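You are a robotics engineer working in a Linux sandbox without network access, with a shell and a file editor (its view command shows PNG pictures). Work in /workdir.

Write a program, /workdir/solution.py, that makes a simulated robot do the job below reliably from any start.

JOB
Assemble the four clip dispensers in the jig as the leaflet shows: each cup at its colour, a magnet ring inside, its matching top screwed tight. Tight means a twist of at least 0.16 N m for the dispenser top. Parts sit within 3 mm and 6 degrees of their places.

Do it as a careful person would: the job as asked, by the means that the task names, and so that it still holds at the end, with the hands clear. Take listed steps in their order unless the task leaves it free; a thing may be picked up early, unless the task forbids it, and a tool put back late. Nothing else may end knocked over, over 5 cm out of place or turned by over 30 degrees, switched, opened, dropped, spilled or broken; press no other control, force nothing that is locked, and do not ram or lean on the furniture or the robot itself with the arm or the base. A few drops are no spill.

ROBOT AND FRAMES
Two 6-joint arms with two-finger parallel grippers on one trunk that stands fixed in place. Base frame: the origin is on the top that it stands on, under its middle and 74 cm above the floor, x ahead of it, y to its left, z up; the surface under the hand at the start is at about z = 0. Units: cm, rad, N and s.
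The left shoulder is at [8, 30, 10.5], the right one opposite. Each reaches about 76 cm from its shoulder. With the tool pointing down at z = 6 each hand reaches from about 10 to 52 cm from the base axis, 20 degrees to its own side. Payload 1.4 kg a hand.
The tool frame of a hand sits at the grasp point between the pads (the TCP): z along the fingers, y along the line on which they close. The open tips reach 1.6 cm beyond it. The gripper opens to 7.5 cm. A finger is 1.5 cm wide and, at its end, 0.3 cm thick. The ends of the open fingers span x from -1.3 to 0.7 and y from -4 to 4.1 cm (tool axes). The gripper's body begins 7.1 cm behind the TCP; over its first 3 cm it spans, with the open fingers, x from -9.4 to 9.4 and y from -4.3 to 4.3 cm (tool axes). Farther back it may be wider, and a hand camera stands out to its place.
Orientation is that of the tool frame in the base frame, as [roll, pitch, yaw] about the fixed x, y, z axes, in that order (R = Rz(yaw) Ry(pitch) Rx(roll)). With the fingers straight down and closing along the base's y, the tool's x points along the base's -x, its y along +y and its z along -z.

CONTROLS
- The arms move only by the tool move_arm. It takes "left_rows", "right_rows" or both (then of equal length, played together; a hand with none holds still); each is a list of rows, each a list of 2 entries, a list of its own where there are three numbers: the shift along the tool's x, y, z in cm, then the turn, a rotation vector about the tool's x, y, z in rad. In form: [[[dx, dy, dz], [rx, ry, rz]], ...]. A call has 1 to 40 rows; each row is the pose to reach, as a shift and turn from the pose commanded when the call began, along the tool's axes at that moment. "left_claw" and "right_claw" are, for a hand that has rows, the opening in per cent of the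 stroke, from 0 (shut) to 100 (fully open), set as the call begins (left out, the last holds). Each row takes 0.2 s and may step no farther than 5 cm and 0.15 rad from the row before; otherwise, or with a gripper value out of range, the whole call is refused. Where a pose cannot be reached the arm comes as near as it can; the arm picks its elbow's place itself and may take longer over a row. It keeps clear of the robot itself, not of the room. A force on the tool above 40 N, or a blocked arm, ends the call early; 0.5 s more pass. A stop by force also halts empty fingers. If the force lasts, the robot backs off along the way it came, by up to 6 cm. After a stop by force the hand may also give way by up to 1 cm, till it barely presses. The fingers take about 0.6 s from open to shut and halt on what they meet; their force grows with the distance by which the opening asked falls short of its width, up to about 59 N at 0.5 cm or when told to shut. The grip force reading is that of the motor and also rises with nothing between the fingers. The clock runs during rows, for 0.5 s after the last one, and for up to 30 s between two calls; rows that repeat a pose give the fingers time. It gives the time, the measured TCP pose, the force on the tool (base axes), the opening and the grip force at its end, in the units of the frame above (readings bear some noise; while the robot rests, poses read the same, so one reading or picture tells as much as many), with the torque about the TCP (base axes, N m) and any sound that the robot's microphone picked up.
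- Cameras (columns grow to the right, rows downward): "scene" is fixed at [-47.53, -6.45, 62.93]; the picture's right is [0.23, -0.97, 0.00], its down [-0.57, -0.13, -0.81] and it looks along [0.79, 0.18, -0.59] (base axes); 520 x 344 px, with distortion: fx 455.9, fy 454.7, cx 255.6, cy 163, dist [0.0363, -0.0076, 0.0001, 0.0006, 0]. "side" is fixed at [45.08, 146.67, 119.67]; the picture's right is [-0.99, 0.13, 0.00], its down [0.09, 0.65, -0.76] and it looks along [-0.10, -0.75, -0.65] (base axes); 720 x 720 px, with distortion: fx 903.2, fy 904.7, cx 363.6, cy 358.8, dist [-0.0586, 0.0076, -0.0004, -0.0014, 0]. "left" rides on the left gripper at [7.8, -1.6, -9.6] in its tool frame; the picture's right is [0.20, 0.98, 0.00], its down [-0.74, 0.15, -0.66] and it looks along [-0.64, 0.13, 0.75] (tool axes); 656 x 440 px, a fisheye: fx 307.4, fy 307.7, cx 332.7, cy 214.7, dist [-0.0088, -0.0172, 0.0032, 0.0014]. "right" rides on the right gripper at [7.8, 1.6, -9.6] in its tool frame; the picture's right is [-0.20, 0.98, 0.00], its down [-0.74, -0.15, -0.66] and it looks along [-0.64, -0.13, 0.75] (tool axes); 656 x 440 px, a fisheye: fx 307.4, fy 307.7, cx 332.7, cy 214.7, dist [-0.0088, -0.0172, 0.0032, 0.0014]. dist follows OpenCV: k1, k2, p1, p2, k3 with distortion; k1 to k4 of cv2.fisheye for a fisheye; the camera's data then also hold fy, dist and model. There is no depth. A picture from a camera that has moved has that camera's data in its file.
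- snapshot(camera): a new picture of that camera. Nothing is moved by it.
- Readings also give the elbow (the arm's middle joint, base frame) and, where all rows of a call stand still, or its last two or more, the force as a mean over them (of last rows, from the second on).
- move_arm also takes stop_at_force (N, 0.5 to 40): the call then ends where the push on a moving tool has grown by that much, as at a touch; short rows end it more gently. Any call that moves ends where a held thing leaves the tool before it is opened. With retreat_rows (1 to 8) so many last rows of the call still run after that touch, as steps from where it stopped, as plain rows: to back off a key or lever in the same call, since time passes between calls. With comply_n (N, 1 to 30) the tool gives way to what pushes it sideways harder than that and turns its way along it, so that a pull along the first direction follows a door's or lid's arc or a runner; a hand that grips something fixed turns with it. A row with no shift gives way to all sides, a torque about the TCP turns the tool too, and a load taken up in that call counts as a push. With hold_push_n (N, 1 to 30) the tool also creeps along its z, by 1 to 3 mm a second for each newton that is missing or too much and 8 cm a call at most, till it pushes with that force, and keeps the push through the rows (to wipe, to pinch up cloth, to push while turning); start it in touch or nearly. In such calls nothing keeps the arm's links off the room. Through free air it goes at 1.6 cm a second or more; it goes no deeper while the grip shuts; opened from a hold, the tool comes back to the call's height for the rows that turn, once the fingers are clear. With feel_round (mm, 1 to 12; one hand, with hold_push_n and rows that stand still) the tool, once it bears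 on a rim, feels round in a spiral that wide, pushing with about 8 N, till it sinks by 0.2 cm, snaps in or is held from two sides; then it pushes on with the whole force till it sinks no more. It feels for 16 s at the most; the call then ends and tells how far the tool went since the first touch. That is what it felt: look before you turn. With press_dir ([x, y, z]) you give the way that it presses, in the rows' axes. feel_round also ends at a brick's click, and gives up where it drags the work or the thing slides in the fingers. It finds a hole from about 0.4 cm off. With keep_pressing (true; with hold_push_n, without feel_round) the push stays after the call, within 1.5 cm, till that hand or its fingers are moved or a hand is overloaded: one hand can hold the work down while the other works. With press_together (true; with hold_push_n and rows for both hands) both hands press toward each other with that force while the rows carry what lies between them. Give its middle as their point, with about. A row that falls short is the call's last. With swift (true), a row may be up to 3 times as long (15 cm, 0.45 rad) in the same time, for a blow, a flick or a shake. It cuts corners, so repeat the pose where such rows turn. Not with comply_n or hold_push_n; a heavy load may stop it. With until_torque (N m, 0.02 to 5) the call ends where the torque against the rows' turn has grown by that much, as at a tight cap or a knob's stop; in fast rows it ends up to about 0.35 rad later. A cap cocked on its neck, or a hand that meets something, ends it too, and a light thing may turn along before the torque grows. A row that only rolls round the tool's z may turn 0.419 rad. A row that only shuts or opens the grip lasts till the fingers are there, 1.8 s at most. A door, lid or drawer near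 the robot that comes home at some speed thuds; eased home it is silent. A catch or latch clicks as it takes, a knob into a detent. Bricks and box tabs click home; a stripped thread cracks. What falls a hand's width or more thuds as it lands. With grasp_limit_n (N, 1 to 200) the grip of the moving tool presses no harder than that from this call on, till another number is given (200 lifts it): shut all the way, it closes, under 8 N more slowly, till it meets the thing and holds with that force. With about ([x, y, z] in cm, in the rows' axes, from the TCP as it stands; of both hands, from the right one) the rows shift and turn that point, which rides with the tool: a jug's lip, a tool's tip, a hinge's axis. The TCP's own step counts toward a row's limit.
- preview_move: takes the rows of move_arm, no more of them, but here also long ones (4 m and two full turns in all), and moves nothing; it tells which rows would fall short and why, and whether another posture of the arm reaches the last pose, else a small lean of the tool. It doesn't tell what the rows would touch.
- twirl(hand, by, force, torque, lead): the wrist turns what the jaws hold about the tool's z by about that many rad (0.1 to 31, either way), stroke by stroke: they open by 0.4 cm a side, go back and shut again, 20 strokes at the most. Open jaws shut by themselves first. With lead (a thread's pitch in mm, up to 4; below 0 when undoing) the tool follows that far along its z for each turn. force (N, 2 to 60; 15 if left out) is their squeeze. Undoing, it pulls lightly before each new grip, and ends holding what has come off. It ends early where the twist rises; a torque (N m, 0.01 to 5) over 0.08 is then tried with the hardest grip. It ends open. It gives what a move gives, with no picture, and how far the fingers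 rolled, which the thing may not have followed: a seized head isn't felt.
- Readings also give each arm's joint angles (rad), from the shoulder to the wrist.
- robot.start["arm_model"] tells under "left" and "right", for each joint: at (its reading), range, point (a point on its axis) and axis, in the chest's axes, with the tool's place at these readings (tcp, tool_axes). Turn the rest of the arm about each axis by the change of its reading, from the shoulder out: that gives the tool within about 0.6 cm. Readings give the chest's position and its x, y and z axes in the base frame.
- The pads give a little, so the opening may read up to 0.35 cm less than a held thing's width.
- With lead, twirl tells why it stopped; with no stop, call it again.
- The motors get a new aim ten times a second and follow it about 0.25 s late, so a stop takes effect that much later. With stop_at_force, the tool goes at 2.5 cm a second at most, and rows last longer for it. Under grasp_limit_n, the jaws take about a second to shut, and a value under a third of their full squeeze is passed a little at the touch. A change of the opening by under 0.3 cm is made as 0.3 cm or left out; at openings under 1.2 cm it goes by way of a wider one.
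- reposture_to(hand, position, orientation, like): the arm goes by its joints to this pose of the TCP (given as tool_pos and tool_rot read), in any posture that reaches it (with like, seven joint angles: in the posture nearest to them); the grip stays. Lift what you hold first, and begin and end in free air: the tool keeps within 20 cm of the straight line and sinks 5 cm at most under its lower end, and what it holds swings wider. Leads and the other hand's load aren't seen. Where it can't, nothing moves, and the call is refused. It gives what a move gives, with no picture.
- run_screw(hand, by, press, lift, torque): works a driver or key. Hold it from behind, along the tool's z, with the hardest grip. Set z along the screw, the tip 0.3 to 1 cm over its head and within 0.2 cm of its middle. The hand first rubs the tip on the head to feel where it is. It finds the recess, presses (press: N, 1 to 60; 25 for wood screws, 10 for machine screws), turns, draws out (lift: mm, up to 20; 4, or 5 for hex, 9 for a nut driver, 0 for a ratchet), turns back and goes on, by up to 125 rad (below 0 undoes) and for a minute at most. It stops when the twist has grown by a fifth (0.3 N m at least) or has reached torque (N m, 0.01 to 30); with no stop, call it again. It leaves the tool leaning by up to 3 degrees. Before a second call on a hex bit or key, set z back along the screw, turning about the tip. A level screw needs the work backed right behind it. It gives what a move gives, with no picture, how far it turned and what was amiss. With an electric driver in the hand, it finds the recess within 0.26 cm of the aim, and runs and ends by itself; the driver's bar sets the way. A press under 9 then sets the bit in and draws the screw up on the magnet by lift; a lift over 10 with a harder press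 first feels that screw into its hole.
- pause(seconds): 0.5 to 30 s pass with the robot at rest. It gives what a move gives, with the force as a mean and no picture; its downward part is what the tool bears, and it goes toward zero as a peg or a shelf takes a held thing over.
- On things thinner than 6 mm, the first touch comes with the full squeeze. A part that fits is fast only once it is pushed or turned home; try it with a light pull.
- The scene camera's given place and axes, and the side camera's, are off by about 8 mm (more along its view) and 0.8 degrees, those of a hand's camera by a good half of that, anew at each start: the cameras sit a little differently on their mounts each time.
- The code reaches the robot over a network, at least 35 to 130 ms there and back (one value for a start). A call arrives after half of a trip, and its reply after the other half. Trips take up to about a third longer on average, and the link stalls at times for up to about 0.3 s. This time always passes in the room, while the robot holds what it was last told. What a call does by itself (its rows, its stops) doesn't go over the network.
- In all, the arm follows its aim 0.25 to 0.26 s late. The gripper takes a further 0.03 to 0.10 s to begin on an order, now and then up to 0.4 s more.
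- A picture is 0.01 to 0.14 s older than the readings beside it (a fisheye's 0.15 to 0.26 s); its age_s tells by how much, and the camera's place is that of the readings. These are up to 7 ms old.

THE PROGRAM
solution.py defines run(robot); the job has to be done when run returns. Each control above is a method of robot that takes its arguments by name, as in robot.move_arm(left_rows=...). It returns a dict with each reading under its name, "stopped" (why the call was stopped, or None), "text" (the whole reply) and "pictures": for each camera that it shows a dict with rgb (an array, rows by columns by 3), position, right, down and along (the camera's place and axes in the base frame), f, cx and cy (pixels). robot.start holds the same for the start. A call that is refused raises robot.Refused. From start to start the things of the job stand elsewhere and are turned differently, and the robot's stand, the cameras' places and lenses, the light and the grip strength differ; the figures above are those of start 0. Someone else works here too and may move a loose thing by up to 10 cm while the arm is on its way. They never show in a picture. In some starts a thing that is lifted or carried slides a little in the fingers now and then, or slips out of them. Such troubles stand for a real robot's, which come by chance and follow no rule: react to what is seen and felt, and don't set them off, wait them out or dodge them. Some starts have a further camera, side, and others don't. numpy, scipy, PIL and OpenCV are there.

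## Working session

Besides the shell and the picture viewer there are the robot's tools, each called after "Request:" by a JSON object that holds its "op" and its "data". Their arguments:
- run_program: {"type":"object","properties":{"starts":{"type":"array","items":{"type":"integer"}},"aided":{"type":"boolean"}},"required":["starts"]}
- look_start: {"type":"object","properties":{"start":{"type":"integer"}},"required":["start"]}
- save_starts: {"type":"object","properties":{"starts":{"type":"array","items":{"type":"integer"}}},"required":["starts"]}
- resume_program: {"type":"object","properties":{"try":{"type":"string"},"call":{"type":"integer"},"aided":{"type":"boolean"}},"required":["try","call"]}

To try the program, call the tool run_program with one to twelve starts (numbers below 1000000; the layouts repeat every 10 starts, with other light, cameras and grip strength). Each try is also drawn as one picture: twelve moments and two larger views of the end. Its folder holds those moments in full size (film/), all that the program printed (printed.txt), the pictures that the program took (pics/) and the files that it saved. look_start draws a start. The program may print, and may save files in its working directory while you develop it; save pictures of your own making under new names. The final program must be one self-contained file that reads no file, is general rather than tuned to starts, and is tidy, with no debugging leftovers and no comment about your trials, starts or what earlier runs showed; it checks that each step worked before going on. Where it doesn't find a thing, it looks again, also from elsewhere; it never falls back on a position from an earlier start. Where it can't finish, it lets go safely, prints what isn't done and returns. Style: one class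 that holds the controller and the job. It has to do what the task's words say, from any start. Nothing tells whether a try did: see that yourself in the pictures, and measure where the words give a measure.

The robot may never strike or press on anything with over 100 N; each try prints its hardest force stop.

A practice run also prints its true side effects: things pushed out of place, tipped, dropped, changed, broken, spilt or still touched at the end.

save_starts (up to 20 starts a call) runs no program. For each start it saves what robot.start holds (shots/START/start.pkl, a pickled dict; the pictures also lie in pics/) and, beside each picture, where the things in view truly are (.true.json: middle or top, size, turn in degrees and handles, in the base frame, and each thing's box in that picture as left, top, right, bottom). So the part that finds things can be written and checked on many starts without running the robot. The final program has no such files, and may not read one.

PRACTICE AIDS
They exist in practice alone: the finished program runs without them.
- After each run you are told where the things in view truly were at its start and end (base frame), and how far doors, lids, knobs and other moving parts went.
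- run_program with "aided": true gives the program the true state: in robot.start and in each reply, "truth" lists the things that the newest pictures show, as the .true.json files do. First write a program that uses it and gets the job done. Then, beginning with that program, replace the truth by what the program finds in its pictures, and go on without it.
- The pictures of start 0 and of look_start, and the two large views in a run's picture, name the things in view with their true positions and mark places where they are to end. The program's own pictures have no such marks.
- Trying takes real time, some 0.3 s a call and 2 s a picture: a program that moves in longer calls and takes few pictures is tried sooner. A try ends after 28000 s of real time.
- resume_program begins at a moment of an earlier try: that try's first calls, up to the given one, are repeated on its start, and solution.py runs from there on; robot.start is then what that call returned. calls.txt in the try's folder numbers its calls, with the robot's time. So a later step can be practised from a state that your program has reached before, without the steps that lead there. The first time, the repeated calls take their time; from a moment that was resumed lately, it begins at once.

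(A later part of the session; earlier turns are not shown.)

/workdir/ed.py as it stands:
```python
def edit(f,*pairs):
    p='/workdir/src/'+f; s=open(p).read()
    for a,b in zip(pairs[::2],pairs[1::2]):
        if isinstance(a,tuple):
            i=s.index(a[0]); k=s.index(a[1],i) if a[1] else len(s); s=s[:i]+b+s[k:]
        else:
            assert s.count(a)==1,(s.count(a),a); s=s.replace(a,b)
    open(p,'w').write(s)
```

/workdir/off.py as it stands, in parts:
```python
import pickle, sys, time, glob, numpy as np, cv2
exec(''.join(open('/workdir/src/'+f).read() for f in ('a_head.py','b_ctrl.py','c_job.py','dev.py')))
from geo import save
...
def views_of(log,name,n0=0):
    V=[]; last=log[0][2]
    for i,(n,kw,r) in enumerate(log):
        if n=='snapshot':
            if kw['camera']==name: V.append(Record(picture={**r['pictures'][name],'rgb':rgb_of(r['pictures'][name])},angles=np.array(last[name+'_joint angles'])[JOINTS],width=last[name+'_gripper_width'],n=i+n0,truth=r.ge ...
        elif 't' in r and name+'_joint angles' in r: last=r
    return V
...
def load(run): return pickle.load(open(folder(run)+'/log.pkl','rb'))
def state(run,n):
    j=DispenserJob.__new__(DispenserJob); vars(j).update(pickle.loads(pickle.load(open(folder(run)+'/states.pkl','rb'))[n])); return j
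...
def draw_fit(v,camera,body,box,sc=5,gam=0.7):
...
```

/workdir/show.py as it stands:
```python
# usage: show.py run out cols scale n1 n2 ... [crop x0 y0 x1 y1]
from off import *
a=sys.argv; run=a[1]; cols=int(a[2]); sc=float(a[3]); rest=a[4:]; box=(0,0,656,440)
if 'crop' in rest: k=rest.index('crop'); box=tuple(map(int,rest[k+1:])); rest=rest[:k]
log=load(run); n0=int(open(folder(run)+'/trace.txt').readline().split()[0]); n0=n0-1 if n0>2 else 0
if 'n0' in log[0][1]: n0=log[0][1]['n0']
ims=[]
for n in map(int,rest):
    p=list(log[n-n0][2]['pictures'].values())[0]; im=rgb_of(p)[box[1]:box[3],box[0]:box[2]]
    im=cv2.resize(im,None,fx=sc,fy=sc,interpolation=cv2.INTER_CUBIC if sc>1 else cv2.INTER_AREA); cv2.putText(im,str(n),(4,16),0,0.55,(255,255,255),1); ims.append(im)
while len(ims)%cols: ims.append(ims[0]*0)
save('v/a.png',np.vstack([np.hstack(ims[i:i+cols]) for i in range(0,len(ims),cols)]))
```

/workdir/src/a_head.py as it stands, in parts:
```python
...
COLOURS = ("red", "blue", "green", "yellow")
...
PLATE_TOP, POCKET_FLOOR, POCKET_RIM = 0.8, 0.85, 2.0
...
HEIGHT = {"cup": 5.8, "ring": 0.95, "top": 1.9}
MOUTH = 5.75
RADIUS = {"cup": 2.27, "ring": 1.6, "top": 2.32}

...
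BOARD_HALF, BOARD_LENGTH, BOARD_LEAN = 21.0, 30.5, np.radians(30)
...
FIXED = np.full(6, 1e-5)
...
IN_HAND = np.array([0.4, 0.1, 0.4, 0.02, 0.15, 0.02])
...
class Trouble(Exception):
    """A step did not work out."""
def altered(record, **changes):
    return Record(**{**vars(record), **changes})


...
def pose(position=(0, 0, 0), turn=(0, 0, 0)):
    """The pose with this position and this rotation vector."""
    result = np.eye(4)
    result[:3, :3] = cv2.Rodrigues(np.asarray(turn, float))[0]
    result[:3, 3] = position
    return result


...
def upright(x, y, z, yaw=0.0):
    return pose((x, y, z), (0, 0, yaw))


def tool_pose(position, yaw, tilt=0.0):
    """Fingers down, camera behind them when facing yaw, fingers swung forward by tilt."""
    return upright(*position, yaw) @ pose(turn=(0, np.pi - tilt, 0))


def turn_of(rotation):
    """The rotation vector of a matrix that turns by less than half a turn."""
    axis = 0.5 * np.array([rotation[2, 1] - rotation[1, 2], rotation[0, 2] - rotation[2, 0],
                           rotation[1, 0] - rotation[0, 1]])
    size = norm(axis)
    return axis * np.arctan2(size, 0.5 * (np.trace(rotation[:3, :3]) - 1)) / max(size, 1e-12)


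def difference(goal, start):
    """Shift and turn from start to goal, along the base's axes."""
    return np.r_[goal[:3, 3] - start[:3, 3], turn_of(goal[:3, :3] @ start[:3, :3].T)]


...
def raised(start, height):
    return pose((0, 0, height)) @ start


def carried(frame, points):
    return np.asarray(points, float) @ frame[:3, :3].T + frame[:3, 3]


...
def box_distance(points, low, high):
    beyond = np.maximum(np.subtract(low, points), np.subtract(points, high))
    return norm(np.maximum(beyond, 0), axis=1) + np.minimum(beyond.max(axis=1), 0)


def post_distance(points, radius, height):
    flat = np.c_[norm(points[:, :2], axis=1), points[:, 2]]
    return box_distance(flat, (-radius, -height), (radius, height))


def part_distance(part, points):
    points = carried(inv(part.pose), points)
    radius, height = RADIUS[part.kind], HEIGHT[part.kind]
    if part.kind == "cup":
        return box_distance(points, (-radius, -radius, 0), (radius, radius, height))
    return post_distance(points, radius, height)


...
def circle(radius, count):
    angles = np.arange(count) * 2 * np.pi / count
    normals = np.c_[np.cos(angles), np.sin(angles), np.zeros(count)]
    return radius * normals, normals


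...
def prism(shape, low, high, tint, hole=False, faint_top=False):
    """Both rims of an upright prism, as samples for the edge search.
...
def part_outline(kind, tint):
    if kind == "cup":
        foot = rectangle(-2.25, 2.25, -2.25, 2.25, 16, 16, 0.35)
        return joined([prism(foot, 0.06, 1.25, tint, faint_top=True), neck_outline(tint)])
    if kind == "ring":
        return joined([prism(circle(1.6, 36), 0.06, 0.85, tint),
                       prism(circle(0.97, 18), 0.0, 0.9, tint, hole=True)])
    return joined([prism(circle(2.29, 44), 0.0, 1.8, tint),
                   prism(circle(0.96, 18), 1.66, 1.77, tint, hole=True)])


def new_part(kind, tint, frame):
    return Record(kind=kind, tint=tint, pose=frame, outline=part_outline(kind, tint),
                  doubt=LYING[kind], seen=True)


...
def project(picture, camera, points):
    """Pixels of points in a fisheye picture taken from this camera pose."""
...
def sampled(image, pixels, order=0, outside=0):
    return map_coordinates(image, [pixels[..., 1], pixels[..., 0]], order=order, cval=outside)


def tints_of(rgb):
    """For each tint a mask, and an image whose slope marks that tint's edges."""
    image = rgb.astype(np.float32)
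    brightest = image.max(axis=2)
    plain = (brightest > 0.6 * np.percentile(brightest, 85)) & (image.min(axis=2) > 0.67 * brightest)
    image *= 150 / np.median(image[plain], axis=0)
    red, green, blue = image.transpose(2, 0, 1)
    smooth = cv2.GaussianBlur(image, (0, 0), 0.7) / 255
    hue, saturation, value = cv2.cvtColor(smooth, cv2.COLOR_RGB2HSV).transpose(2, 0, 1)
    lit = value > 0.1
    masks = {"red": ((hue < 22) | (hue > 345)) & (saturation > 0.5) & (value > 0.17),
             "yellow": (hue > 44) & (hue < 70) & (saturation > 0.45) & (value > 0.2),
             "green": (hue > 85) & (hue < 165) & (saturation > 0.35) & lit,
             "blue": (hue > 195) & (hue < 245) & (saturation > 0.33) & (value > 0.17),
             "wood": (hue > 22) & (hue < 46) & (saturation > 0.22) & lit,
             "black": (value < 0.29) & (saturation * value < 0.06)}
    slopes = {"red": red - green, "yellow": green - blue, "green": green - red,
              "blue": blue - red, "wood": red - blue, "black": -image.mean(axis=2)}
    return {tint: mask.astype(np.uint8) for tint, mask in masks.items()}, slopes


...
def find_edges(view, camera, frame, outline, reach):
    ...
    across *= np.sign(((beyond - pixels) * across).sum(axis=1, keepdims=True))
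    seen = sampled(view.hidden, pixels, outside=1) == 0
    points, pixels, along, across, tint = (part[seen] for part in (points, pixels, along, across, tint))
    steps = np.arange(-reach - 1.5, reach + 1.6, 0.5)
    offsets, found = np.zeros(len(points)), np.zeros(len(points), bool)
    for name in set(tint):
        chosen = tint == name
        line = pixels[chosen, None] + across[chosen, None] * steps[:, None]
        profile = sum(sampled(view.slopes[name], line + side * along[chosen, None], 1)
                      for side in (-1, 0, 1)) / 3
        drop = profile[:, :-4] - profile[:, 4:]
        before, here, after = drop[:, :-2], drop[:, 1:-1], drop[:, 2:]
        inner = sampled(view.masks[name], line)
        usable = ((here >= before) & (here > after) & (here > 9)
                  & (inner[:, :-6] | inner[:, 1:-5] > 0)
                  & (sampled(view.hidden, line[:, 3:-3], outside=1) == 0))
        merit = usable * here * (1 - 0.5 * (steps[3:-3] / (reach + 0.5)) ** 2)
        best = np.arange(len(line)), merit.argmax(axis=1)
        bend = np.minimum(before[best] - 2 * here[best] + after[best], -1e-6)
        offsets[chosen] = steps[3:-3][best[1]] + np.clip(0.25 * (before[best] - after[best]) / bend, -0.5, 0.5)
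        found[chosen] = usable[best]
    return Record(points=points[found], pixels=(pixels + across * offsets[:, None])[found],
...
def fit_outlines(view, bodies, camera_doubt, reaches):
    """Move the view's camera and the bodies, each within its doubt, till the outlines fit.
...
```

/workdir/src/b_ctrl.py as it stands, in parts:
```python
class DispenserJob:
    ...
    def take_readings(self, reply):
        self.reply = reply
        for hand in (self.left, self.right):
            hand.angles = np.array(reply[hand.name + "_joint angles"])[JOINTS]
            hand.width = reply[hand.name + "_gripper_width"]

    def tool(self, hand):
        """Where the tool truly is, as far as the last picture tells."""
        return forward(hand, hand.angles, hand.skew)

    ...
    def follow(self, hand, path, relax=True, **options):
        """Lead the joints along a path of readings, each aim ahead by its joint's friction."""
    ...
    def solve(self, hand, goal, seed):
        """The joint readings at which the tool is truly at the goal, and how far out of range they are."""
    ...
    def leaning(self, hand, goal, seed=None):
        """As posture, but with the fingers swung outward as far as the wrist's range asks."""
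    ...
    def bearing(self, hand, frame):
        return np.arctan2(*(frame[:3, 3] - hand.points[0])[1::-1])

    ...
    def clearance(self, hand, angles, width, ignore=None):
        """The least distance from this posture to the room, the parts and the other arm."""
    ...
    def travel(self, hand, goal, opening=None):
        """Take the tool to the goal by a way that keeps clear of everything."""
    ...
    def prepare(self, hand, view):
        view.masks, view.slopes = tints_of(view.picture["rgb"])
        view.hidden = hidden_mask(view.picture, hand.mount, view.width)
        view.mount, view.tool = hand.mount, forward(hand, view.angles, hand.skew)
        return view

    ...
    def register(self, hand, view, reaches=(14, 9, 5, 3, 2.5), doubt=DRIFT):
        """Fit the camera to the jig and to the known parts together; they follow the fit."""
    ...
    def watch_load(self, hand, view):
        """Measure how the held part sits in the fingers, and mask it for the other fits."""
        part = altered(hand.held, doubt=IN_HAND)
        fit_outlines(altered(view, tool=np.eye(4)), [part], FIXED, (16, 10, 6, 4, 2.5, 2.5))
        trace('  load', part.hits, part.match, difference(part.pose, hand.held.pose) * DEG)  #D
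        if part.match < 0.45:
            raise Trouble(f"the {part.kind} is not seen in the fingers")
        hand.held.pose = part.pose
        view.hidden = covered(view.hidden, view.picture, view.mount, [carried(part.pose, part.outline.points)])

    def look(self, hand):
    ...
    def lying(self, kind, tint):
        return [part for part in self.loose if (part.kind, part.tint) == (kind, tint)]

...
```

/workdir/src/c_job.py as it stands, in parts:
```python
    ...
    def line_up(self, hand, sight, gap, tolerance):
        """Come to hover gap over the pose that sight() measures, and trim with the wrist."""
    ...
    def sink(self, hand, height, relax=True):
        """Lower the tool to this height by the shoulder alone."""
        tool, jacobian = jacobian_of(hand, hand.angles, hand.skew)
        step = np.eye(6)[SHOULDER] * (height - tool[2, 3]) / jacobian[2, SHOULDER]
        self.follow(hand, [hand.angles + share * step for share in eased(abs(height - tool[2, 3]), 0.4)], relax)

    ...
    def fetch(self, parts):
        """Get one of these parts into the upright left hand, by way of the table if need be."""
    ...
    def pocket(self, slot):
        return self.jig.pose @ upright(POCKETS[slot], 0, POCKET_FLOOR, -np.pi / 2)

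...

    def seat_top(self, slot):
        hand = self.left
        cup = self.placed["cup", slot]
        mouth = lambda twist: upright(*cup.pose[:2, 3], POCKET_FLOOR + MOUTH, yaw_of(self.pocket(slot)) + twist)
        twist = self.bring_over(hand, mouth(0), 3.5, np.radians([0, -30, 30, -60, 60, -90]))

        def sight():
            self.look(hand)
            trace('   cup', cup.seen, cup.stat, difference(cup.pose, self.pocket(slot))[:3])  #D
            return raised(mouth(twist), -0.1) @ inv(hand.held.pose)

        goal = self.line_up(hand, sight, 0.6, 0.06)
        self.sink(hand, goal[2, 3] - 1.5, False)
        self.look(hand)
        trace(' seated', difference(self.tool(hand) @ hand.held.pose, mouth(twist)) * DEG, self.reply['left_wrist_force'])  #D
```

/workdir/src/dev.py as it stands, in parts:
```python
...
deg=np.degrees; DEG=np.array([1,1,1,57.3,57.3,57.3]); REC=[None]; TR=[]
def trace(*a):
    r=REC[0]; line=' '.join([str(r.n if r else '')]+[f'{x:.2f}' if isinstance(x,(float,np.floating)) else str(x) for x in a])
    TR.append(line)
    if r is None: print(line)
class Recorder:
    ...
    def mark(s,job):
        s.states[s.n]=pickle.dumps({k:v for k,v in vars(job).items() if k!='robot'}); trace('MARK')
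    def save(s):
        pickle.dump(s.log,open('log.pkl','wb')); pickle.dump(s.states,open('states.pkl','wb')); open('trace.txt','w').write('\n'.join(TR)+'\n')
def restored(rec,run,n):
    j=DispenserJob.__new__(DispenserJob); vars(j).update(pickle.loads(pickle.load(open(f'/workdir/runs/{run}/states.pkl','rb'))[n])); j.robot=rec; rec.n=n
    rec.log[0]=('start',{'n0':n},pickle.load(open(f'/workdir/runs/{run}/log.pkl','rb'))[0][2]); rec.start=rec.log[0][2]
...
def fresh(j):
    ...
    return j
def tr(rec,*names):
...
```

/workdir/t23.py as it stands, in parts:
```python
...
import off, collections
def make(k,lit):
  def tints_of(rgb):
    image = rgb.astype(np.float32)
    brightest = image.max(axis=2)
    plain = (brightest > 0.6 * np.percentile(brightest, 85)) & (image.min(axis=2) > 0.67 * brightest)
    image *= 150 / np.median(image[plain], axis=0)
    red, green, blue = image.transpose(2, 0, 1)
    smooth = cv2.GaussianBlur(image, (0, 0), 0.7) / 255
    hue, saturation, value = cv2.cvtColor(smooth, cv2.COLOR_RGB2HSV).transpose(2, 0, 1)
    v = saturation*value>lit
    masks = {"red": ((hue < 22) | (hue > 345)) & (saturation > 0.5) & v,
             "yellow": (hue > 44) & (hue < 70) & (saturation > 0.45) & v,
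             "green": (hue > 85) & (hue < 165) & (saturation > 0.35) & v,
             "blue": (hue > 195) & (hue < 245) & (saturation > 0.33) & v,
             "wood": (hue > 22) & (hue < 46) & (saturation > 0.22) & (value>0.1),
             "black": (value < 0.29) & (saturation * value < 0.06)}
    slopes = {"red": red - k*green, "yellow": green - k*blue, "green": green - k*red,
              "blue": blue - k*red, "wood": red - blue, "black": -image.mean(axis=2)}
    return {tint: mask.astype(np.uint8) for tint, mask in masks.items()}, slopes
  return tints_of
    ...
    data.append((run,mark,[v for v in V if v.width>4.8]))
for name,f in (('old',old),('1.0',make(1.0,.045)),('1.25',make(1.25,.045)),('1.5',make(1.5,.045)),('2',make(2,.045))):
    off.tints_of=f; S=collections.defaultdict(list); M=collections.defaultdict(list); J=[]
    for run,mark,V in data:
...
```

```bash
cd /workdir; python3 - <<'E'
from ed import edit
edit('a_head.py',"""        profile = sum(sampled(view.slopes[name], line + side * along[chosen, None], 1)
                      for side in (-1, 0, 1)) / 3
        drop = profile[:, :-4] - profile[:, 4:]
""","""        strip = line + np.array([-1, 0, 1])[:, None, None, None] * along[chosen, None]
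        tinted, light = (sampled(view.slopes[key], strip, 1).mean(axis=0) for key in (name, "black"))
        fading = tinted[:, :-4] - tinted[:, 4:]
        drop = fading + KL[name] * (fading > KF) * abs(light[:, :-4] - light[:, 4:])
""",("    lit = value > 0.1\n","             \"black\": (value"),"""    vivid = saturation * value > 0.045
    masks = {"red": ((hue < 22) | (hue > 345)) & (saturation > 0.5) & vivid,
             "yellow": (hue > 44) & (hue < 70) & (saturation > 0.45) & vivid,
             "green": (hue > 85) & (hue < 165) & (saturation > 0.35) & vivid,
             "blue": (hue > 195) & (hue < 245) & (saturation > 0.33) & vivid,
             "wood": (hue > 22) & (hue < 46) & (saturation > 0.22) & (value > 0.1),
""")
s=open('t23.py').read()
a=s.index("def make"); b=s.index("data=[]")
s=s[:a]+s[b:]
s=s.replace("for name,f in (('old',old),('1.0',make(1.0,.045)),('1.25',make(1.25,.045)),('1.5',make(1.5,.045)),('2',make(2,.045))):\n    off.tints_of=f;","for name in ((0,0,0),(.25,0,0),(.5,0,0),(.5,0,-99),(.5,.5,0),(1,0,0)):\n    off.KL={**{c:name[0] for c in COLOURS},'wood':name[1],'black':0}; off.KF=name[2];")
s+='''    v=j.prepare(h,[v for v in views_of(load('010'),'left',42) if v.n==63][0]); p=new_part('top','green',pose((-0.29,0,2.19),(0,np.pi,0))); p.doubt=IN_HAND; fit_outlines(altered(v,tool=np.eye(4)),[p],FIXED,(16,10,6,4,2.5,2.5)); print('    held',p.pose[:3,3],p.hits,p.match)
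'''
open('t23.py','w').write(s)
E
python3 t23.py
```

```text
(0, 0, 0) jig 142.2 {'ring': (0.85, 19), 'cup': (0.8, 23), 'top': (0.89, 15)}
    c0.06/2.2:-0.28±0.34 c1.25/2.2:0.18±0.96 c5.25/1.9:-0.18±0.68 c5.38/1.6:-0.63±0.79 c5.7/1.6:-0.27±0.40 c5.75/1.9:-0.32±0.40 r0.0/1.0:-0.08±0.22 r0.06/1.6:-0.13±0.20 r0.85/1.6:-0.18±0.18 r0.9/1.0:0.02±0.29 t0.0/2.2:0.01±0.42 t1.66/1.0:0.00±0.51 t1.77/1.0:0.00±0.40 t1.8/2.2:-0.06±0.36
    held [ 0.06 -0.    1.96] 16 0.3137254901960784
(0.25, 0, 0) jig 142.0 {'ring': (0.83, 20), 'cup': (0.83, 23), 'top': (0.91, 14)}
    c0.06/2.2:-0.19±0.25 c1.25/2.2:0.13±0.84 c5.25/1.9:-0.16±0.63 c5.38/1.6:-0.49±0.83 c5.7/1.6:-0.17±0.35 c5.75/1.9:-0.28±0.33 r0.0/1.0:-0.08±0.22 r0.06/1.6:-0.14±0.20 r0.85/1.6:-0.18±0.18 r0.9/1.0:0.02±0.29 t0.0/2.2:0.10±0.27 t1.66/1.0:-0.07±0.44 t1.77/1.0:0.05±0.32 t1.8/2.2:-0.08±0.29
    held [0.02 0.01 1.98] 30 0.5882352941176471
(0.5, 0, 0) jig 141.9 {'ring': (0.83, 20), 'cup': (0.83, 23), 'top': (0.91, 14)}
    c0.06/2.2:-0.17±0.21 c1.25/2.2:0.04±0.95 c5.25/1.9:-0.15±0.61 c5.38/1.6:-0.49±0.84 c5.7/1.6:-0.18±0.37 c5.75/1.9:-0.26±0.30 r0.0/1.0:-0.08±0.22 r0.06/1.6:-0.14±0.21 r0.85/1.6:-0.17±0.18 r0.9/1.0:0.02±0.29 t0.0/2.2:0.12±0.25 t1.66/1.0:-0.10±0.46 t1.77/1.0:0.05±0.26 t1.8/2.2:-0.09±0.30
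    held [-0.03  0.02  2.05] 35 0.6862745098039216
(0.5, 0, -99) jig 141.9 {'ring': (0.83, 20), 'cup': (0.83, 23), 'top': (0.91, 14)}
    c0.06/2.2:-0.17±0.21 c1.25/2.2:0.04±0.95 c5.25/1.9:-0.15±0.60 c5.38/1.6:-0.49±0.84 c5.7/1.6:-0.18±0.37 c5.75/1.9:-0.26±0.30 r0.0/1.0:-0.08±0.22 r0.06/1.6:-0.14±0.21 r0.85/1.6:-0.17±0.18 r0.9/1.0:0.02±0.29 t0.0/2.2:0.12±0.25 t1.66/1.0:-0.10±0.46 t1.77/1.0:0.05±0.26 t1.8/2.2:-0.09±0.30
    held [-0.03  0.02  2.05] 35 0.6862745098039216
(0.5, 0.5, 0) jig 140.9 {'ring': (0.85, 19), 'cup': (0.82, 23), 'top': (0.91, 14)}
    c0.06/2.2:-0.13±0.21 c1.25/2.2:0.08±0.96 c5.25/1.9:-0.15±0.59 c5.38/1.6:-0.51±0.83 c5.7/1.6:-0.18±0.35 c5.75/1.9:-0.21±0.31 r0.0/1.0:-0.08±0.23 r0.06/1.6:-0.13±0.20 r0.85/1.6:-0.18±0.17 r0.9/1.0:0.02±0.29 t0.0/2.2:0.12±0.25 t1.66/1.0:-0.12±0.46 t1.77/1.0:0.05±0.26 t1.8/2.2:-0.08±0.29
    held [-0.03  0.02  2.05] 35 0.6862745098039216
(1, 0, 0) jig 141.6 {'ring': (0.83, 20), 'cup': (0.82, 23), 'top': (0.9, 14)}
    c0.06/2.2:-0.16±0.19 c1.25/2.2:-0.12±1.05 c5.25/1.9:-0.19±0.59 c5.38/1.6:-0.51±0.80 c5.7/1.6:-0.17±0.41 c5.75/1.9:-0.26±0.30 r0.0/1.0:-0.09±0.22 r0.06/1.6:-0.13±0.21 r0.85/1.6:-0.17±0.19 r0.9/1.0:0.02±0.29 t0.0/2.2:0.12±0.22 t1.66/1.0:-0.12±0.54 t1.77/1.0:0.05±0.26 t1.8/2.2:-0.09±0.29
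    held [-0.02  0.02  2.04] 35 0.6862745098039216
```

```bash
cd /workdir; python3 - <<'E'
from ed import edit
edit('a_head.py',"""        fading = tinted[:, :-4] - tinted[:, 4:]
        drop = fading + KL[name] * (fading > KF) * abs(light[:, :-4] - light[:, 4:])
""","""        drop = tinted[:, :-4] - tinted[:, 4:] + 0.5 * abs(light[:, :-4] - light[:, 4:])
""","(here > 9)","(here > 11)")
E
cat > t22.py <<'E'
from off import *
log=load('010'); V={v.n:v for v in views_of(log,'left',42)}
j=state('010',54); h=j.left; fresh(j)
ims=[]
for n in (60,63):
    v=j.prepare(h,V[n]); vv=altered(v,tool=np.eye(4))
    p=new_part('top','green',pose((-0.16,0,2.19),(0,np.pi,0))); p.doubt=IN_HAND*(1,1,.01,.01,.01,1); fit_outlines(vv,[p],FIXED,(16,10,6,4,2.5,2.5)); print(p.pose[:3,3],p.hits,p.match)
    ims.append(draw_fit(vv,v.mount,p,(265,130,395,255)))
save('v/a.png',np.hstack(ims))
E
python3 t22.py
```

```text
[-0.15  0.16  2.19] 49 0.7903225806451613
[-0.12  0.04  2.19] 31 0.6078431372549019
```

View /workdir/v/a.png

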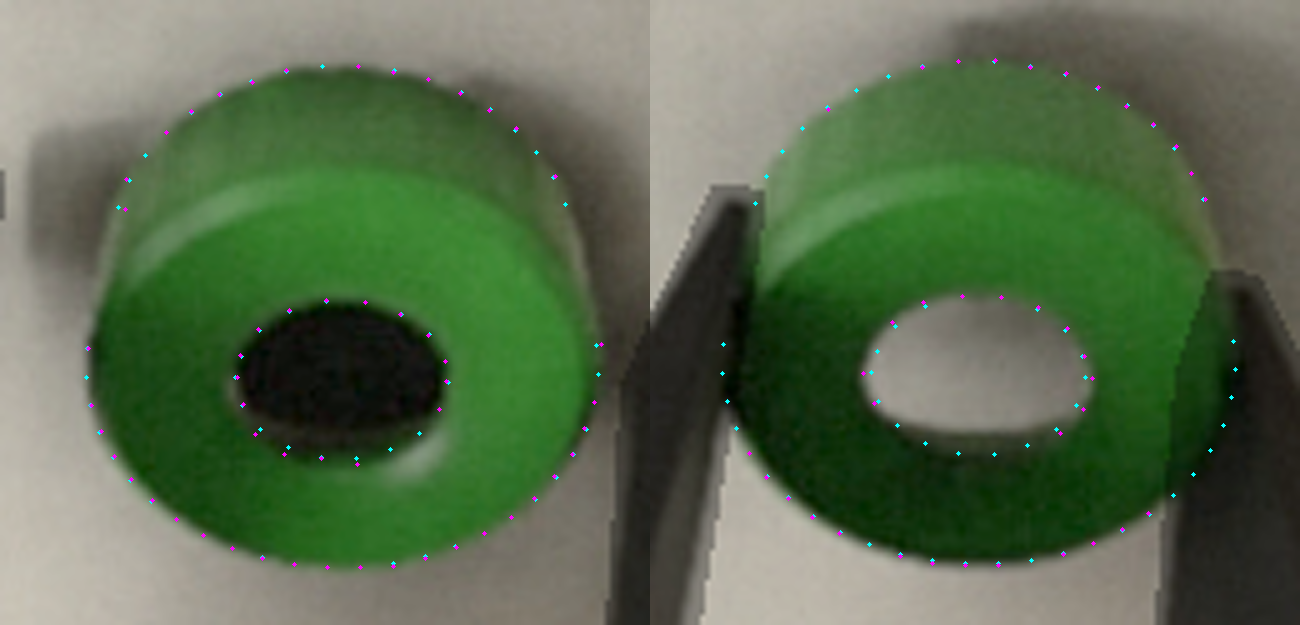

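```bash
cd /workdir; python3 - <<'E'
from ed import edit
edit('b_ctrl.py',("        if part.match < 0.45:","        view.hidden = covered"),"""        if part.match < 0.3:
            raise Trouble(f"the {part.kind} is not seen in the fingers")
        # Distance is poorly seen, so it may change only as much as the part has moved in the picture.
        step, ray = (part.pose[:3, 3] - start[:3, 3] for start in (hand.held.pose, hand.mount))
        ray /= norm(ray)
        limit = 1.5 * max(norm(np.cross(step, ray)) - 0.05, 0)
        part.pose[:3, 3] += ray * (np.clip(step @ ray, -limit, limit) - step @ ray)
        hand.held.pose = part.pose
""")
edit('a_head.py',"prism(circle(0.96, 18), 1.66, 1.77, tint, hole=True)","prism(circle(0.98, 18), 1.66, 1.77, tint, hole=True)")
edit('c_job.py',"""        goal = self.line_up(hand, sight, 0.6, 0.06)
        self.sink(hand, goal[2, 3] - 1.5, False)""","""        goal = self.line_up(hand, sight, 0.9, 0.06)
        self.sink(hand, goal[2, 3] - 1.5, False)""")
E
cat > src/exp5.py <<'E'
def run(robot):
    rec=Recorder(robot); j=restored(rec,'010_start1',54)
    t0=time.time(); h=j.left
    try:
        j.fetch(j.lying('top','green')); rec.mark(j)
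        j.seat_top(0); rec.mark(j); tr(rec,'cup','ring','top')
        for k in range(2):
            r=rec.twirl(hand='left',by=6.3,force=20,torque=0.25,lead=3); trace(r['text']); j.take_readings(r)
            h.held=None; v=j.look(h); tr(rec,'cup','ring','top'); trace(j.tool(h)[:3,3],deg(h.angles))
    except Exception:
        trace(traceback.format_exc()); print(traceback.format_exc()[-300:])
    finally:
        trace('real',time.time()-t0,'cpu',time.process_time()); rec.save()
E
./mk exp5
```

```text
(no output)
```

Request:
{"op": "resume_program", "data": {"try": "010_start1", "call": 54, "aided": true}}

```text
start 1: the program ran to its end; ended at 119 s after 15 calls; force stops 0; side effects: disp top green is still touched; picture: runs/011_start1/film.png
truly, at the start (base frame, cm): dispenser cup middle [45.2, 40.4, 2.9], turned -113.0 degrees; magnet ring middle [25.8, 29.9, 0.5], turned -57.0 degrees; dispenser cup middle [54.6, 15.8, 2.9], turned -147.0 degrees; magnet ring middle [31.5, 21.4, 0.5], turned -76.0 degrees; dispenser cup middle [64.3, 37.3, 2.9], turned -154.0 degrees; magnet ring middle [28.5, 16.1, 0.5], turned -60.0 degrees; dispenser cup middle [51.7, 28.4, 2.9], turned -124.0 degrees; magnet ring middle [19.4, 3.0, 0.5], turned -23.0 degrees; dispenser top middle [25.3, -17.3, 1.0], turned -12.0 degrees; dispenser top middle [12.4, 0.4, 1.0], turned -32.0 degrees; dispenser top middle [18.8, -5.9, 1.0], turned -69.0 degrees; dispenser top middle [8.1, -9.8, 1.0], turned -39.0 degrees; postal box lid flap middle [55.8, 58.6, 0.2], turned to 0.0 degrees (shut 90.0, open 0.0); leaflet middle [58.0, -4.2, 13.3], turned -139.0 degrees; postal box left lid wing middle [69.4, 56.9, 0.2], turned to 0.0 degrees (shut 90.0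, open 0.0); postal box lid middle [61.9, 64.7, 0.2], turned to 0.0 degrees (shut 90.0, open 0.0)
truly, at the end (base frame, cm): dispenser cup middle [46.3, 19.5, 3.8], turned -135.0 degrees; magnet ring middle [25.8, 29.9, 0.5], turned -57.0 degrees; dispenser cup middle [54.6, 15.8, 2.9], turned -147.0 degrees; magnet ring middle [31.5, 21.4, 0.5], turned -76.0 degrees; dispenser cup middle [64.3, 37.3, 2.9], turned -154.0 degrees; magnet ring middle [46.3, 19.6, 6.8], turned -134.0 degrees; dispenser cup middle [51.7, 28.4, 2.9], turned -124.0 degrees; magnet ring middle [19.4, 3.0, 0.5], turned -23.0 degrees; dispenser top middle [25.3, -17.3, 1.0], turned -12.0 degrees; dispenser top middle [12.4, 0.4, 1.0], turned -32.0 degrees; dispenser top middle [46.9, 19.8, 11.8], turned -29.0 degrees; dispenser top middle [8.1, -9.8, 1.0], turned -39.0 degrees; leaflet middle [58.0, -4.2, 13.3], turned -139.0 degrees; postal box lid flap middle [55.8, 58.6, 0.2], turned to 0.0 degrees (shut 90.0, open 0.0)
truly, parts that move: postal box lid flap turns from 90 (shut) to 0 (open) degrees: 0 at the start, 0 to 0 on the way, 0 at the end; postal box left lid wing turns from 90 (shut) to 0 (open) degrees: 0 at the start, 0 to 0 on the way, 0 at the end; postal box lid turns from 90 (shut) to 0 (open) degrees: 0 at the start, 0 to 0 on the way, 0 at the end
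, 0.06)
  File "solution.py", line 1009, in line_up
    self.move(hand, self.hover(hand, goal, gap), 1.0)
                    ~~~~~~~~~~^^^^^^^^^^^^^^^^^
  File "solution.py", line 996, in hover
    raise Trouble(f"the {hand.name} arm does not reach")
<run_path>.Trouble: the left arm does not reach
```

```bash
cd /workdir; cut -c1-420 runs/011_start1/trace.txt | tail -n +8; tail -12 runs/011_start1/calls.txt
```

```text
62   look 86 rb25/0.81 tr18/1.00 tb38/0.84 [ 0.12 -0.02  0.05 -0.05 -0.18  0.17]
62  at grasp [ 0.08  0.12 -0.37  0.57  0.41 -0.02]
64   look 86 rb27/0.84 tb39/0.83 tg47/0.76 [-0.    0.01 -0.06  0.13  0.05 -0.02]
64  at grasp [ 0.11  0.06 -0.06  0.06  0.23  0.01]
65  closed 4.50 39.80
67   load 38 0.75 [ 0.13  0.01 -0.14 -0.19  0.57  0.  ]
67   look 89 rb24/0.83 tr19/0.95 tb35/0.83 [-0.06 -0.02 -0.08 -0.01 -0.06 -0.  ]
67 MARK
67 OVER 0.00 inf
67 travel left [46.82 20.22 12.22] 25 short -0.39 zmax 12.89
69   load 41 0.80 [ 0.06 -0.02 -0.09 -0.23 -0.28  0.01]
69   look 194 cy91/0.99 cr32/0.74 [ 0.31  0.44  0.68 -0.24 -0.42 -0.24]
69    cup True 32/0.74 [-0.04  0.06  0.04]
69  line_up 0 miss [-0.72 -0.29 -0.04 -0.04  1.09  0.07] h 4.29 rest tilt 1.35 [ 0.    6.04  0.    1.42 -1.64  0.24]
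69 Traceback (most recent call last):
  File "solution.py", line 1272, in run
    j.seat_top(0); rec.mark(j); tr(rec,'cup','ring','top')
    ~~~~~~~~~~^^^
  File "solution.py", line 1229, in seat_top
    goal = self.line_up(hand, sight, 0.9, 0.06)
  File "solution.py", line 1009, in line_up
    self.move(hand, self.hover(hand, goal, gap), 1.0)
                    ~~~~~~~~~~^^^^^^^^^^^^^^^^^
  File "solution.py", line 996, in hover
    raise Trouble(f"the {hand.name} arm does not reach")
<run_path>.Trouble: the left arm does not reach

69 real 54.61 cpu 2.14
58 101.8 s snapshot
59 103.3 s move_arm
60 103.4 s snapshot
61 105.9 s move_arm
62 106.0 s snapshot
63 108.3 s move_arm
64 108.4 s snapshot
65 109.9 s move_arm
66 111.9 s move_arm
67 112.0 s snapshot
68 118.5 s move_arm
69 118.6 s snapshot
```

```bash
cd /workdir; cat > t24.py <<'E'
from off import *
j=fresh(state('011',67)); h=j.left
print(deg(h.limits).T, deg(turn_of(h.skew)))
sk=h.skew.copy()
for name,S in (('nominal',np.eye(4)),('this',sk)):
  h.skew=S
  for slot in (0,1,3):
    p=j.pocket(slot); b=j.bearing(h,p)
    for z in (7.3,8.3,9.5,11):
        row=[]
        for tw in range(-120,121,15):
            a,ex=j.solve(h,tool_pose((*p[:2,3],z),b+np.radians(tw)),None)
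            row.append('  - ' if a is None else f'{deg(a[3]):4.0f}')
        print(name,slot,z,' '.join(row))
h.held=None; h.skew=sk
for slot in range(4):
    p=j.pocket(slot); b=j.bearing(h,p)
    print('room',slot,round(deg(b)),' '.join(f"{j.clearance(h,j.solve(h,tool_pose((*p[:2,3],8),b+np.radians(tw)),None)[0],5.5,None):4.1f}" for tw in range(-120,121,15)))
E
python3 t24.py
```

```text
[[-148.  -88.    2.  -88.    2. -118.]
 [ 173.  118.  175.   88.  178.  118.]] [-2.08 -1.47  2.29]
nominal 0 7.3   71   73   74   76   78   80   81   83   83   83   81   80   78   76   74   73   71
nominal 0 8.3   73   75   77   78   80   82   84   85   86   85   84   82   80   78   77   75   73
nominal 0 9.5   76   78   79   81   83   86   87   89   89   89   87   86   83   81   79   78   76
nominal 0 11   80   81   83   85   88   90   92   94   95   94   92   90   88   85   83   81   80
nominal 1 7.3   67   68   70   71   72   73   74   75   75   75   74   73   72   71   70   68   67
nominal 1 8.3   70   71   72   73   74   75   76   77   77   77   76   75   74   73   72   71   70
nominal 1 9.5   72   73   74   76   77   78   79   80   80   80   79   78   77   76   74   73   72
nominal 1 11   76   77   78   79   80   82   83   83   84   83   83   82   80   79   78   77   76
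nominal 3 7.3   66   67   68   69   70   71   72   72   72   72   72   71   70   69   68   67   66
nominal 3 8.3   68   69   70   71   72   73   74   74   75   74   74   73   72   71   70   69   68
nominal 3 9.5   71   72   73   74   75   76   77   77   77   77   77   76   75   74   73   72   71
nominal 3 11   74   75   76   77   78   79   80   81   81   81   80   79   78   77   76   75   74
this 0 7.3   75   76   78   80   82   84   86   87   88   87   86   84   82   80   78   76   75
this 0 8.3   77   78   80   82   85   87   89   90   91   90   89   87   85   82   80   78   77
this 0 9.5   80   81   83   85   88   90   93   94   95   94   93   90   88   85   83   81   80
this 0 11   83   85   87   89   92   95   99   -    -    -    99   95   92   89   87   85   83
this 1 7.3   71   72   73   74   75   77   78   78   79   78   78   77   75   74   73   72   71
this 1 8.3   73   74   75   76   78   79   80   81   81   81   80   79   78   76   75   74   73
this 1 9.5   75   76   78   79   80   82   83   84   84   84   83   82   80   79   78   76   75
this 1 11   79   80   81   83   84   85   87   87   88   87   87   85   84   83   81   80   79
this 3 7.3   69   70   71   72   73   74   75   76   76   76   75   74   73   72   71   70   69
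this 3 8.3   71   72   73   74   75   77   77   78   78   78   77   77   75   74   73   72   71
this 3 9.5   74   75   76   77   78   79   80   81   81   81   80   79   78   77   76   75   74
this 3 11   77   78   79   80   82   83   84   84   85   84   84   83   82   80   79   78   77
room 0 -14  0.5  0.2 -0.2 -0.2 -0.2  0.2  0.4  0.2 -0.2 -0.2 -0.2  0.2  0.5  0.2 -0.2 -0.2 -0.2
room 1 -25  4.5  4.5  4.5  4.5  4.1  3.8  3.7  3.8  3.6  3.6  3.8  4.2  4.4  4.4  4.4  4.0  3.7
room 2 -39  4.5  4.5  4.5  4.5  4.5  4.5  4.4  4.4  4.4  4.4  4.4  4.4  4.4  4.5  4.5  4.5  4.5
room 3 -53  4.5  4.5  4.5  4.5  4.5  4.5  4.4  4.4  4.4  4.4  4.4  4.4  4.4  4.5  4.5  4.5  4.5
```

```bash
cd /workdir; python3 - <<'E'
from ed import edit
edit('c_job.py',("    def seat_top(self, slot):",None),'''    def seat_top(self, slot):
        hand = self.left
        cup = self.placed["cup", slot]
        yaw = self.bearing(hand, cup.pose) + np.radians(105)
        mouth = lambda: upright(*cup.pose[:2, 3], POCKET_FLOOR + MOUTH, yaw)
        self.travel(hand, raised(mouth(), 3) @ inv(hand.held.pose))

        def sight():
            self.look(hand)
            trace('   cup', cup.seen, cup.stat, difference(cup.pose, self.pocket(slot))[:3])  #D
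            return raised(mouth(), -0.1) @ inv(hand.held.pose)

        goal = self.line_up(hand, sight, 0.9, 0.06)
        self.sink(hand, goal[2, 3] - 1.2, False)
        self.look(hand)
        trace(' seated', difference(self.tool(hand) @ hand.held.pose, mouth()) * DEG, self.reply['left_wrist_force'])  #D
''')
edit('a_head.py',"""        return box_distance(points, (-radius, -radius, 0), (radius, radius, height))
""","""        return np.minimum(box_distance(points, (-radius, -radius, 0), (radius, radius, SHOULDER_HEIGHT)),
                          post_distance(points, 1.9, height))
""","MOUTH = 5.75\n","SHOULDER_HEIGHT, MOUTH = 4.5, 5.75\n")
E
cat > src/exp5.py <<'E'
def run(robot):
    rec=Recorder(robot); j=restored(rec,'011_start1',67)
    t0=time.time(); h=j.left
    try:
        j.seat_top(0); rec.mark(j); tr(rec,'cup','ring','top')
        c=j.placed['cup',0].pose[:3,3]; t0_=j.tool(h); a=h.angles
        for k in range(7):
            path=[]
            for s in np.linspace(0,1,7)[1:]:
                th=(k+s)*np.radians(30)
                g=pose(c)@upright(0,0,-0.6-0.3*th/6.28,-th)@pose(-c)@t0_
                a=j.leaning(h,g,a); path.append(a)
            j.follow(h,path,False,until_torque=0.2)
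            trace('step',k,'lag',deg(h.aim-h.angles),'F',j.reply['left_wrist_force'],'T',j.reply['left_ft_torque'],'w',h.width,j.reply.get('sound'))
            if k%2==0 :
                j.look(h); tr(rec,'cup','ring','top'); trace('  top',difference(j.tool(h)@h.held.pose,pose(c))*DEG)
        rec.mark(j)
    except Exception:
        trace(traceback.format_exc()[-300:]); trace(j.reply['text']); print(traceback.format_exc()[-300:])
    finally:
        trace('real',time.time()-t0,'cpu',time.process_time()); rec.save()
E
./mk exp5
```

```text
(no output)
```

Request:
{"op": "resume_program", "data": {"try": "011_start1", "call": 67, "aided": true}}

```text
start 1: the program ran to its end; ended at 149 s after 22 calls; force stops 0; side effects: disp top green is still touched; picture: runs/012_start1/film.png
truly, at the start (base frame, cm): dispenser cup middle [45.2, 40.4, 2.9], turned -113.0 degrees; magnet ring middle [25.8, 29.9, 0.5], turned -57.0 degrees; dispenser cup middle [54.6, 15.8, 2.9], turned -147.0 degrees; magnet ring middle [31.5, 21.4, 0.5], turned -76.0 degrees; dispenser cup middle [64.3, 37.3, 2.9], turned -154.0 degrees; magnet ring middle [28.5, 16.1, 0.5], turned -60.0 degrees; dispenser cup middle [51.7, 28.4, 2.9], turned -124.0 degrees; magnet ring middle [19.4, 3.0, 0.5], turned -23.0 degrees; dispenser top middle [25.3, -17.3, 1.0], turned -12.0 degrees; dispenser top middle [12.4, 0.4, 1.0], turned -32.0 degrees; dispenser top middle [18.8, -5.9, 1.0], turned -69.0 degrees; dispenser top middle [8.1, -9.8, 1.0], turned -39.0 degrees; postal box lid flap middle [55.8, 58.6, 0.2], turned to 0.0 degrees (shut 90.0, open 0.0); leaflet middle [58.0, -4.2, 13.3], turned -139.0 degrees; postal box left lid wing middle [69.4, 56.9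, 0.2], turned to 0.0 degrees (shut 90.0, open 0.0); postal box lid middle [61.9, 64.7, 0.2], turned to 0.0 degrees (shut 90.0, open 0.0)
truly, at the end (base frame, cm): dispenser cup middle [46.3, 19.4, 3.8], turned -136.0 degrees; magnet ring middle [25.8, 29.9, 0.5], turned -57.0 degrees; dispenser cup middle [54.6, 15.8, 2.9], turned -147.0 degrees; magnet ring middle [31.5, 21.4, 0.5], turned -76.0 degrees; dispenser cup middle [64.3, 37.3, 2.9], turned -154.0 degrees; magnet ring middle [46.3, 19.5, 6.8], turned 132.0 degrees; dispenser cup middle [51.7, 28.4, 2.9], turned -124.0 degrees; magnet ring middle [19.4, 3.0, 0.5], turned -23.0 degrees; dispenser top middle [25.3, -17.3, 1.0], turned -12.0 degrees; dispenser top middle [12.4, 0.4, 1.0], turned -32.0 degrees; dispenser top middle [46.3, 19.3, 6.8], turned -103.0 degrees; dispenser top middle [8.1, -9.8, 1.0], turned -39.0 degrees; leaflet middle [58.0, -4.2, 13.3], turned -139.0 degrees; postal box lid flap middle [55.8, 58.6, 0.2], turned to 0.0 degrees (shut 90.0, open 0.0); postal box left lid wing middle [69.4, 56.9, 0.2], turned to 0.0 degrees (shut 90.0, open 0.0)
truly, parts that move: postal box lid flap turns from 90 (shut) to 0 (open) degrees: 0 at the start, 0 to 0 on the way, 0 at the end; postal box left lid wing turns from 90 (shut) to 0 (open) degrees: 0 at the start, 0 to 0 on the way, 0 at the end; postal box lid turns from 90 (shut) to 0 (open) degrees: 0 at the start, 0 to 0 on the way, 0 at the end
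```

```bash
cd /workdir; cut -c1-320 runs/012_start1/trace.txt
```

```text
67 travel left [46.95 20.06 11.72] 34 short -0.14 zmax 12.04
70   load 39 0.76 [ 0.03 -0.01 -0.05  0.05 -0.84 -0.  ]
70   look 82 cb73/0.96 cy33/0.72 rb40/0.74 [ 0.46  0.66  0.51 -1.08 -0.23  0.21]
70    cup True 24/0.65 [ 0.06 -0.06  0.04]
70  line_up 0 miss [-0.8  -0.77 -0.04 -0.61 -4.01 -0.06] h 3.89 rest tilt 6.58 [ 0.    5.67  0.    1.57 -3.02 -0.24]
72   load 41 0.80 [ 0.01 -0.01 -0.02  0.24  1.08 -0.  ]
72   look 82 cb63/0.83 cy30/0.83 rb34/0.63 [ 0.04  0.14  0.11  0.06 -0.33  0.23]
72    cup False 8/0.73 [ 0.06 -0.06  0.04]
72  line_up 1 miss [ 0.01 -0.2  -0.    0.95  0.22 -0.46] h 1.09 rest tilt 1.63 [ 0.    1.61  0.   -0.19 -0.66 -0.47]
74   load 43 0.84 [ 0.01 -0.   -0.02 -0.06  0.08  0.  ]
74   look 85 cb69/0.91 cy23/0.82 rb40/0.74 [-0.03  0.05 -0.   -0.01  0.06  0.16]
74    cup False 5/0.56 [ 0.06 -0.06  0.04]
74  line_up 2 miss [-0.17 -0.08  0.    1.59  0.6  -0.22] h 1.12 rest tilt 1.88 [ 0.    1.61  0.    0.32 -0.34 -0.23]
76   load 40 0.78 [ 0.02 -0.   -0.02  0.11  0.05  0.  ]
76   look 84 cb65/0.86 cy23/0.82 rb38/0.70 [-0.01  0.07 -0.06 -0.05  0.01  0.03]
76    cup False 5/0.62 [ 0.06 -0.06  0.04]
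76  line_up 3 miss [-0.04 -0.04  0.    1.76  0.51  0.03] h 1.12 rest tilt 1.95 [ 0.    1.61  0.    0.07 -0.17  0.02]
78   load 46 0.90 [ 0.03  0.   -0.04 -0.54 -0.07  0.01]
78   look 80 cb65/0.86 cy23/1.00 rb35/0.65 [ 0.03 -0.14  0.07  0.09 -0.08 -0.31]
78  seated [-0.06 -0.09 -0.91 -1.49  1.33 -0.07] [-1.2, 1.1, 1.3]
78 MARK
78    TRUTH [('cup', [46.3, 19.4, 3.8], -135.0, 0), ('ring', [46.3, 19.5, 6.8], -134.0, 0), ('top', [46.3, 19.3, 6.7], 106.0, 1)]
79 step 0 lag [ 0.56  1.67 -0.74  0.05  0.64 -0.79] F [-2.1, 0.7, 0.1] T [0.01, 0.01, 0.02] w 4.50 None
80   load 46 0.90 [-0.03 -0.    0.02  0.32 -1.53  0.  ]
80   look 70 cb71/0.93 cy59/0.87 rb39/0.72 [-0.01 -0.05  0.01  0.34 -0.09  0.21]
80    TRUTH [('cup', [46.4, 19.4, 3.8], -136.0, 0), ('ring', [46.4, 19.4, 6.8], -144.0, 0), ('top', [46.4, 19.5, 6.7], 77.0, 0)]
80   top [ 0.03  0.03  4.84  0.87 -0.3  61.95]
81 step 1 lag [ 0.42  1.56 -0.38 -0.01  0.8  -0.93] F [-2.3, 1.8, 1.4] T [0.03, 0.0, 0.01] w 4.50 None
82 step 2 lag [ 0.31  1.86 -0.79 -0.91  0.78 -0.94] F [-4.1, 0.5, 0.7] T [-0.04, 0.05, 0.07] w 4.50 None
83   load 48 0.94 [ 0.   -0.   -0.   -0.04  0.22 -0.  ]
83   look 80 cb25/0.96 cy58/0.91 [-0.13  0.03 -0.02  0.33  0.06 -0.08]
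83    TRUTH [('cup', [46.4, 19.4, 3.8], -136.0, 0), ('ring', [46.3, 19.4, 6.8], -173.0, 0), ('top', [46.4, 19.3, 6.7], 17.0, 1)]
83   top [-0.04 -0.08  4.85  0.95 -1.19  1.57]
84 step 3 lag [ 0.3  -0.62  0.87 -0.85  0.55 -1.08] F [3.2, -1.9, 3.2] T [-0.04, 0.02, 0.07] w 4.50 None
85 step 4 lag [ 0.26 -0.47  0.76 -0.93 -0.54 -0.87] F [2.9, -1.2, 3.7] T [0.0, 0.02, 0.04] w 4.50 None
86   load 43 0.84 [ 0.05 -0.01 -0.06 -0.09  0.44 -0.  ]
86   look 233 cb15/0.88 cy81/0.88 [ 0.01  0.05 -0.01  0.09  0.23 -0.03]
86    TRUTH [('cup', [46.3, 19.4, 3.8], -136.0, 0), ('ring', [46.2, 19.5, 6.8], 163.0, 0), ('top', [46.3, 19.3, 6.7], -43.0, 1)]
86   top [ -0.07   0.01   4.89   1.36  -0.76 -58.49]
87 step 5 lag [ 0.41 -0.75  1.16 -1.28 -0.47 -0.75] F [1.7, -1.6, 3.2] T [-0.02, 0.08, 0.05] w 4.50 None
88 step 6 lag [-0.16 -0.86  1.26 -1.49 -0.93 -0.98] F [1.3, -1.3, 4.0] T [0.01, 0.14, 0.03] w 4.50 None
89   load 33 0.65 [-0.03  0.01  0.02 -0.02 -0.67 -0.  ]
89   look 122 cb74/0.97 cy15/0.75 rb32/0.59 [-0.01 -0.33  0.11  0.89 -0.04 -0.31]
89    TRUTH [('cup', [46.3, 19.4, 3.8], -136.0, 0), ('ring', [46.3, 19.5, 6.8], 132.0, 0), ('top', [46.3, 19.3, 6.8], -103.0, 2)]
89   top [   0.04   -0.02    4.93    1.83   -0.63 -118.39]
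89 MARK
89 real 90.85 cpu 1.85
```

```bash
cd /workdir; python3 show.py 012 3 0.73 70 76 78 83 86 89
```

```text
(no output)
```

View /workdir/v/a.png

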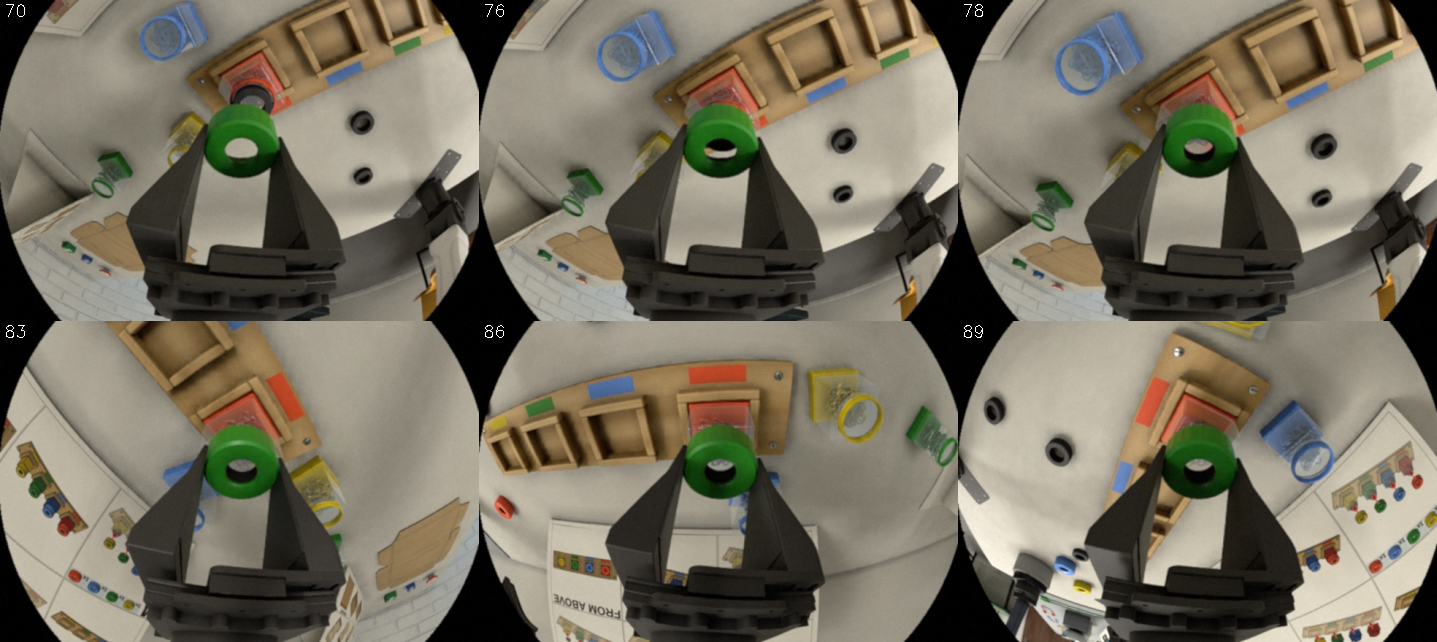

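```bash
cd /workdir; cat > t25.py <<'E'
from off import *
# rectified leaflet from all views, best resolution per pixel
best=None
X,Y=np.meshgrid(np.arange(21,-21,-0.03),np.arange(30.5,0,-0.03))
P=np.dstack([X,Y*np.sin(BOARD_LEAN),Y*np.cos(BOARD_LEAN)])
log=load('012'); j=fresh(state('012',78)); h=j.left
v=[v for v in views_of(log,'left',67) if v.n==89][0]; v=j.prepare(h,v); j.register(h,v)
px=project(v.picture,v.tool@v.mount,carried(j.board,P)).astype(np.float32)
im=cv2.remap(v.picture['rgb'],px[...,0],px[...,1],cv2.INTER_CUBIC)
save('v/a.png',im[:,::-1] if False else im)
E
python3 t25.py
```

```text
(no output)
```

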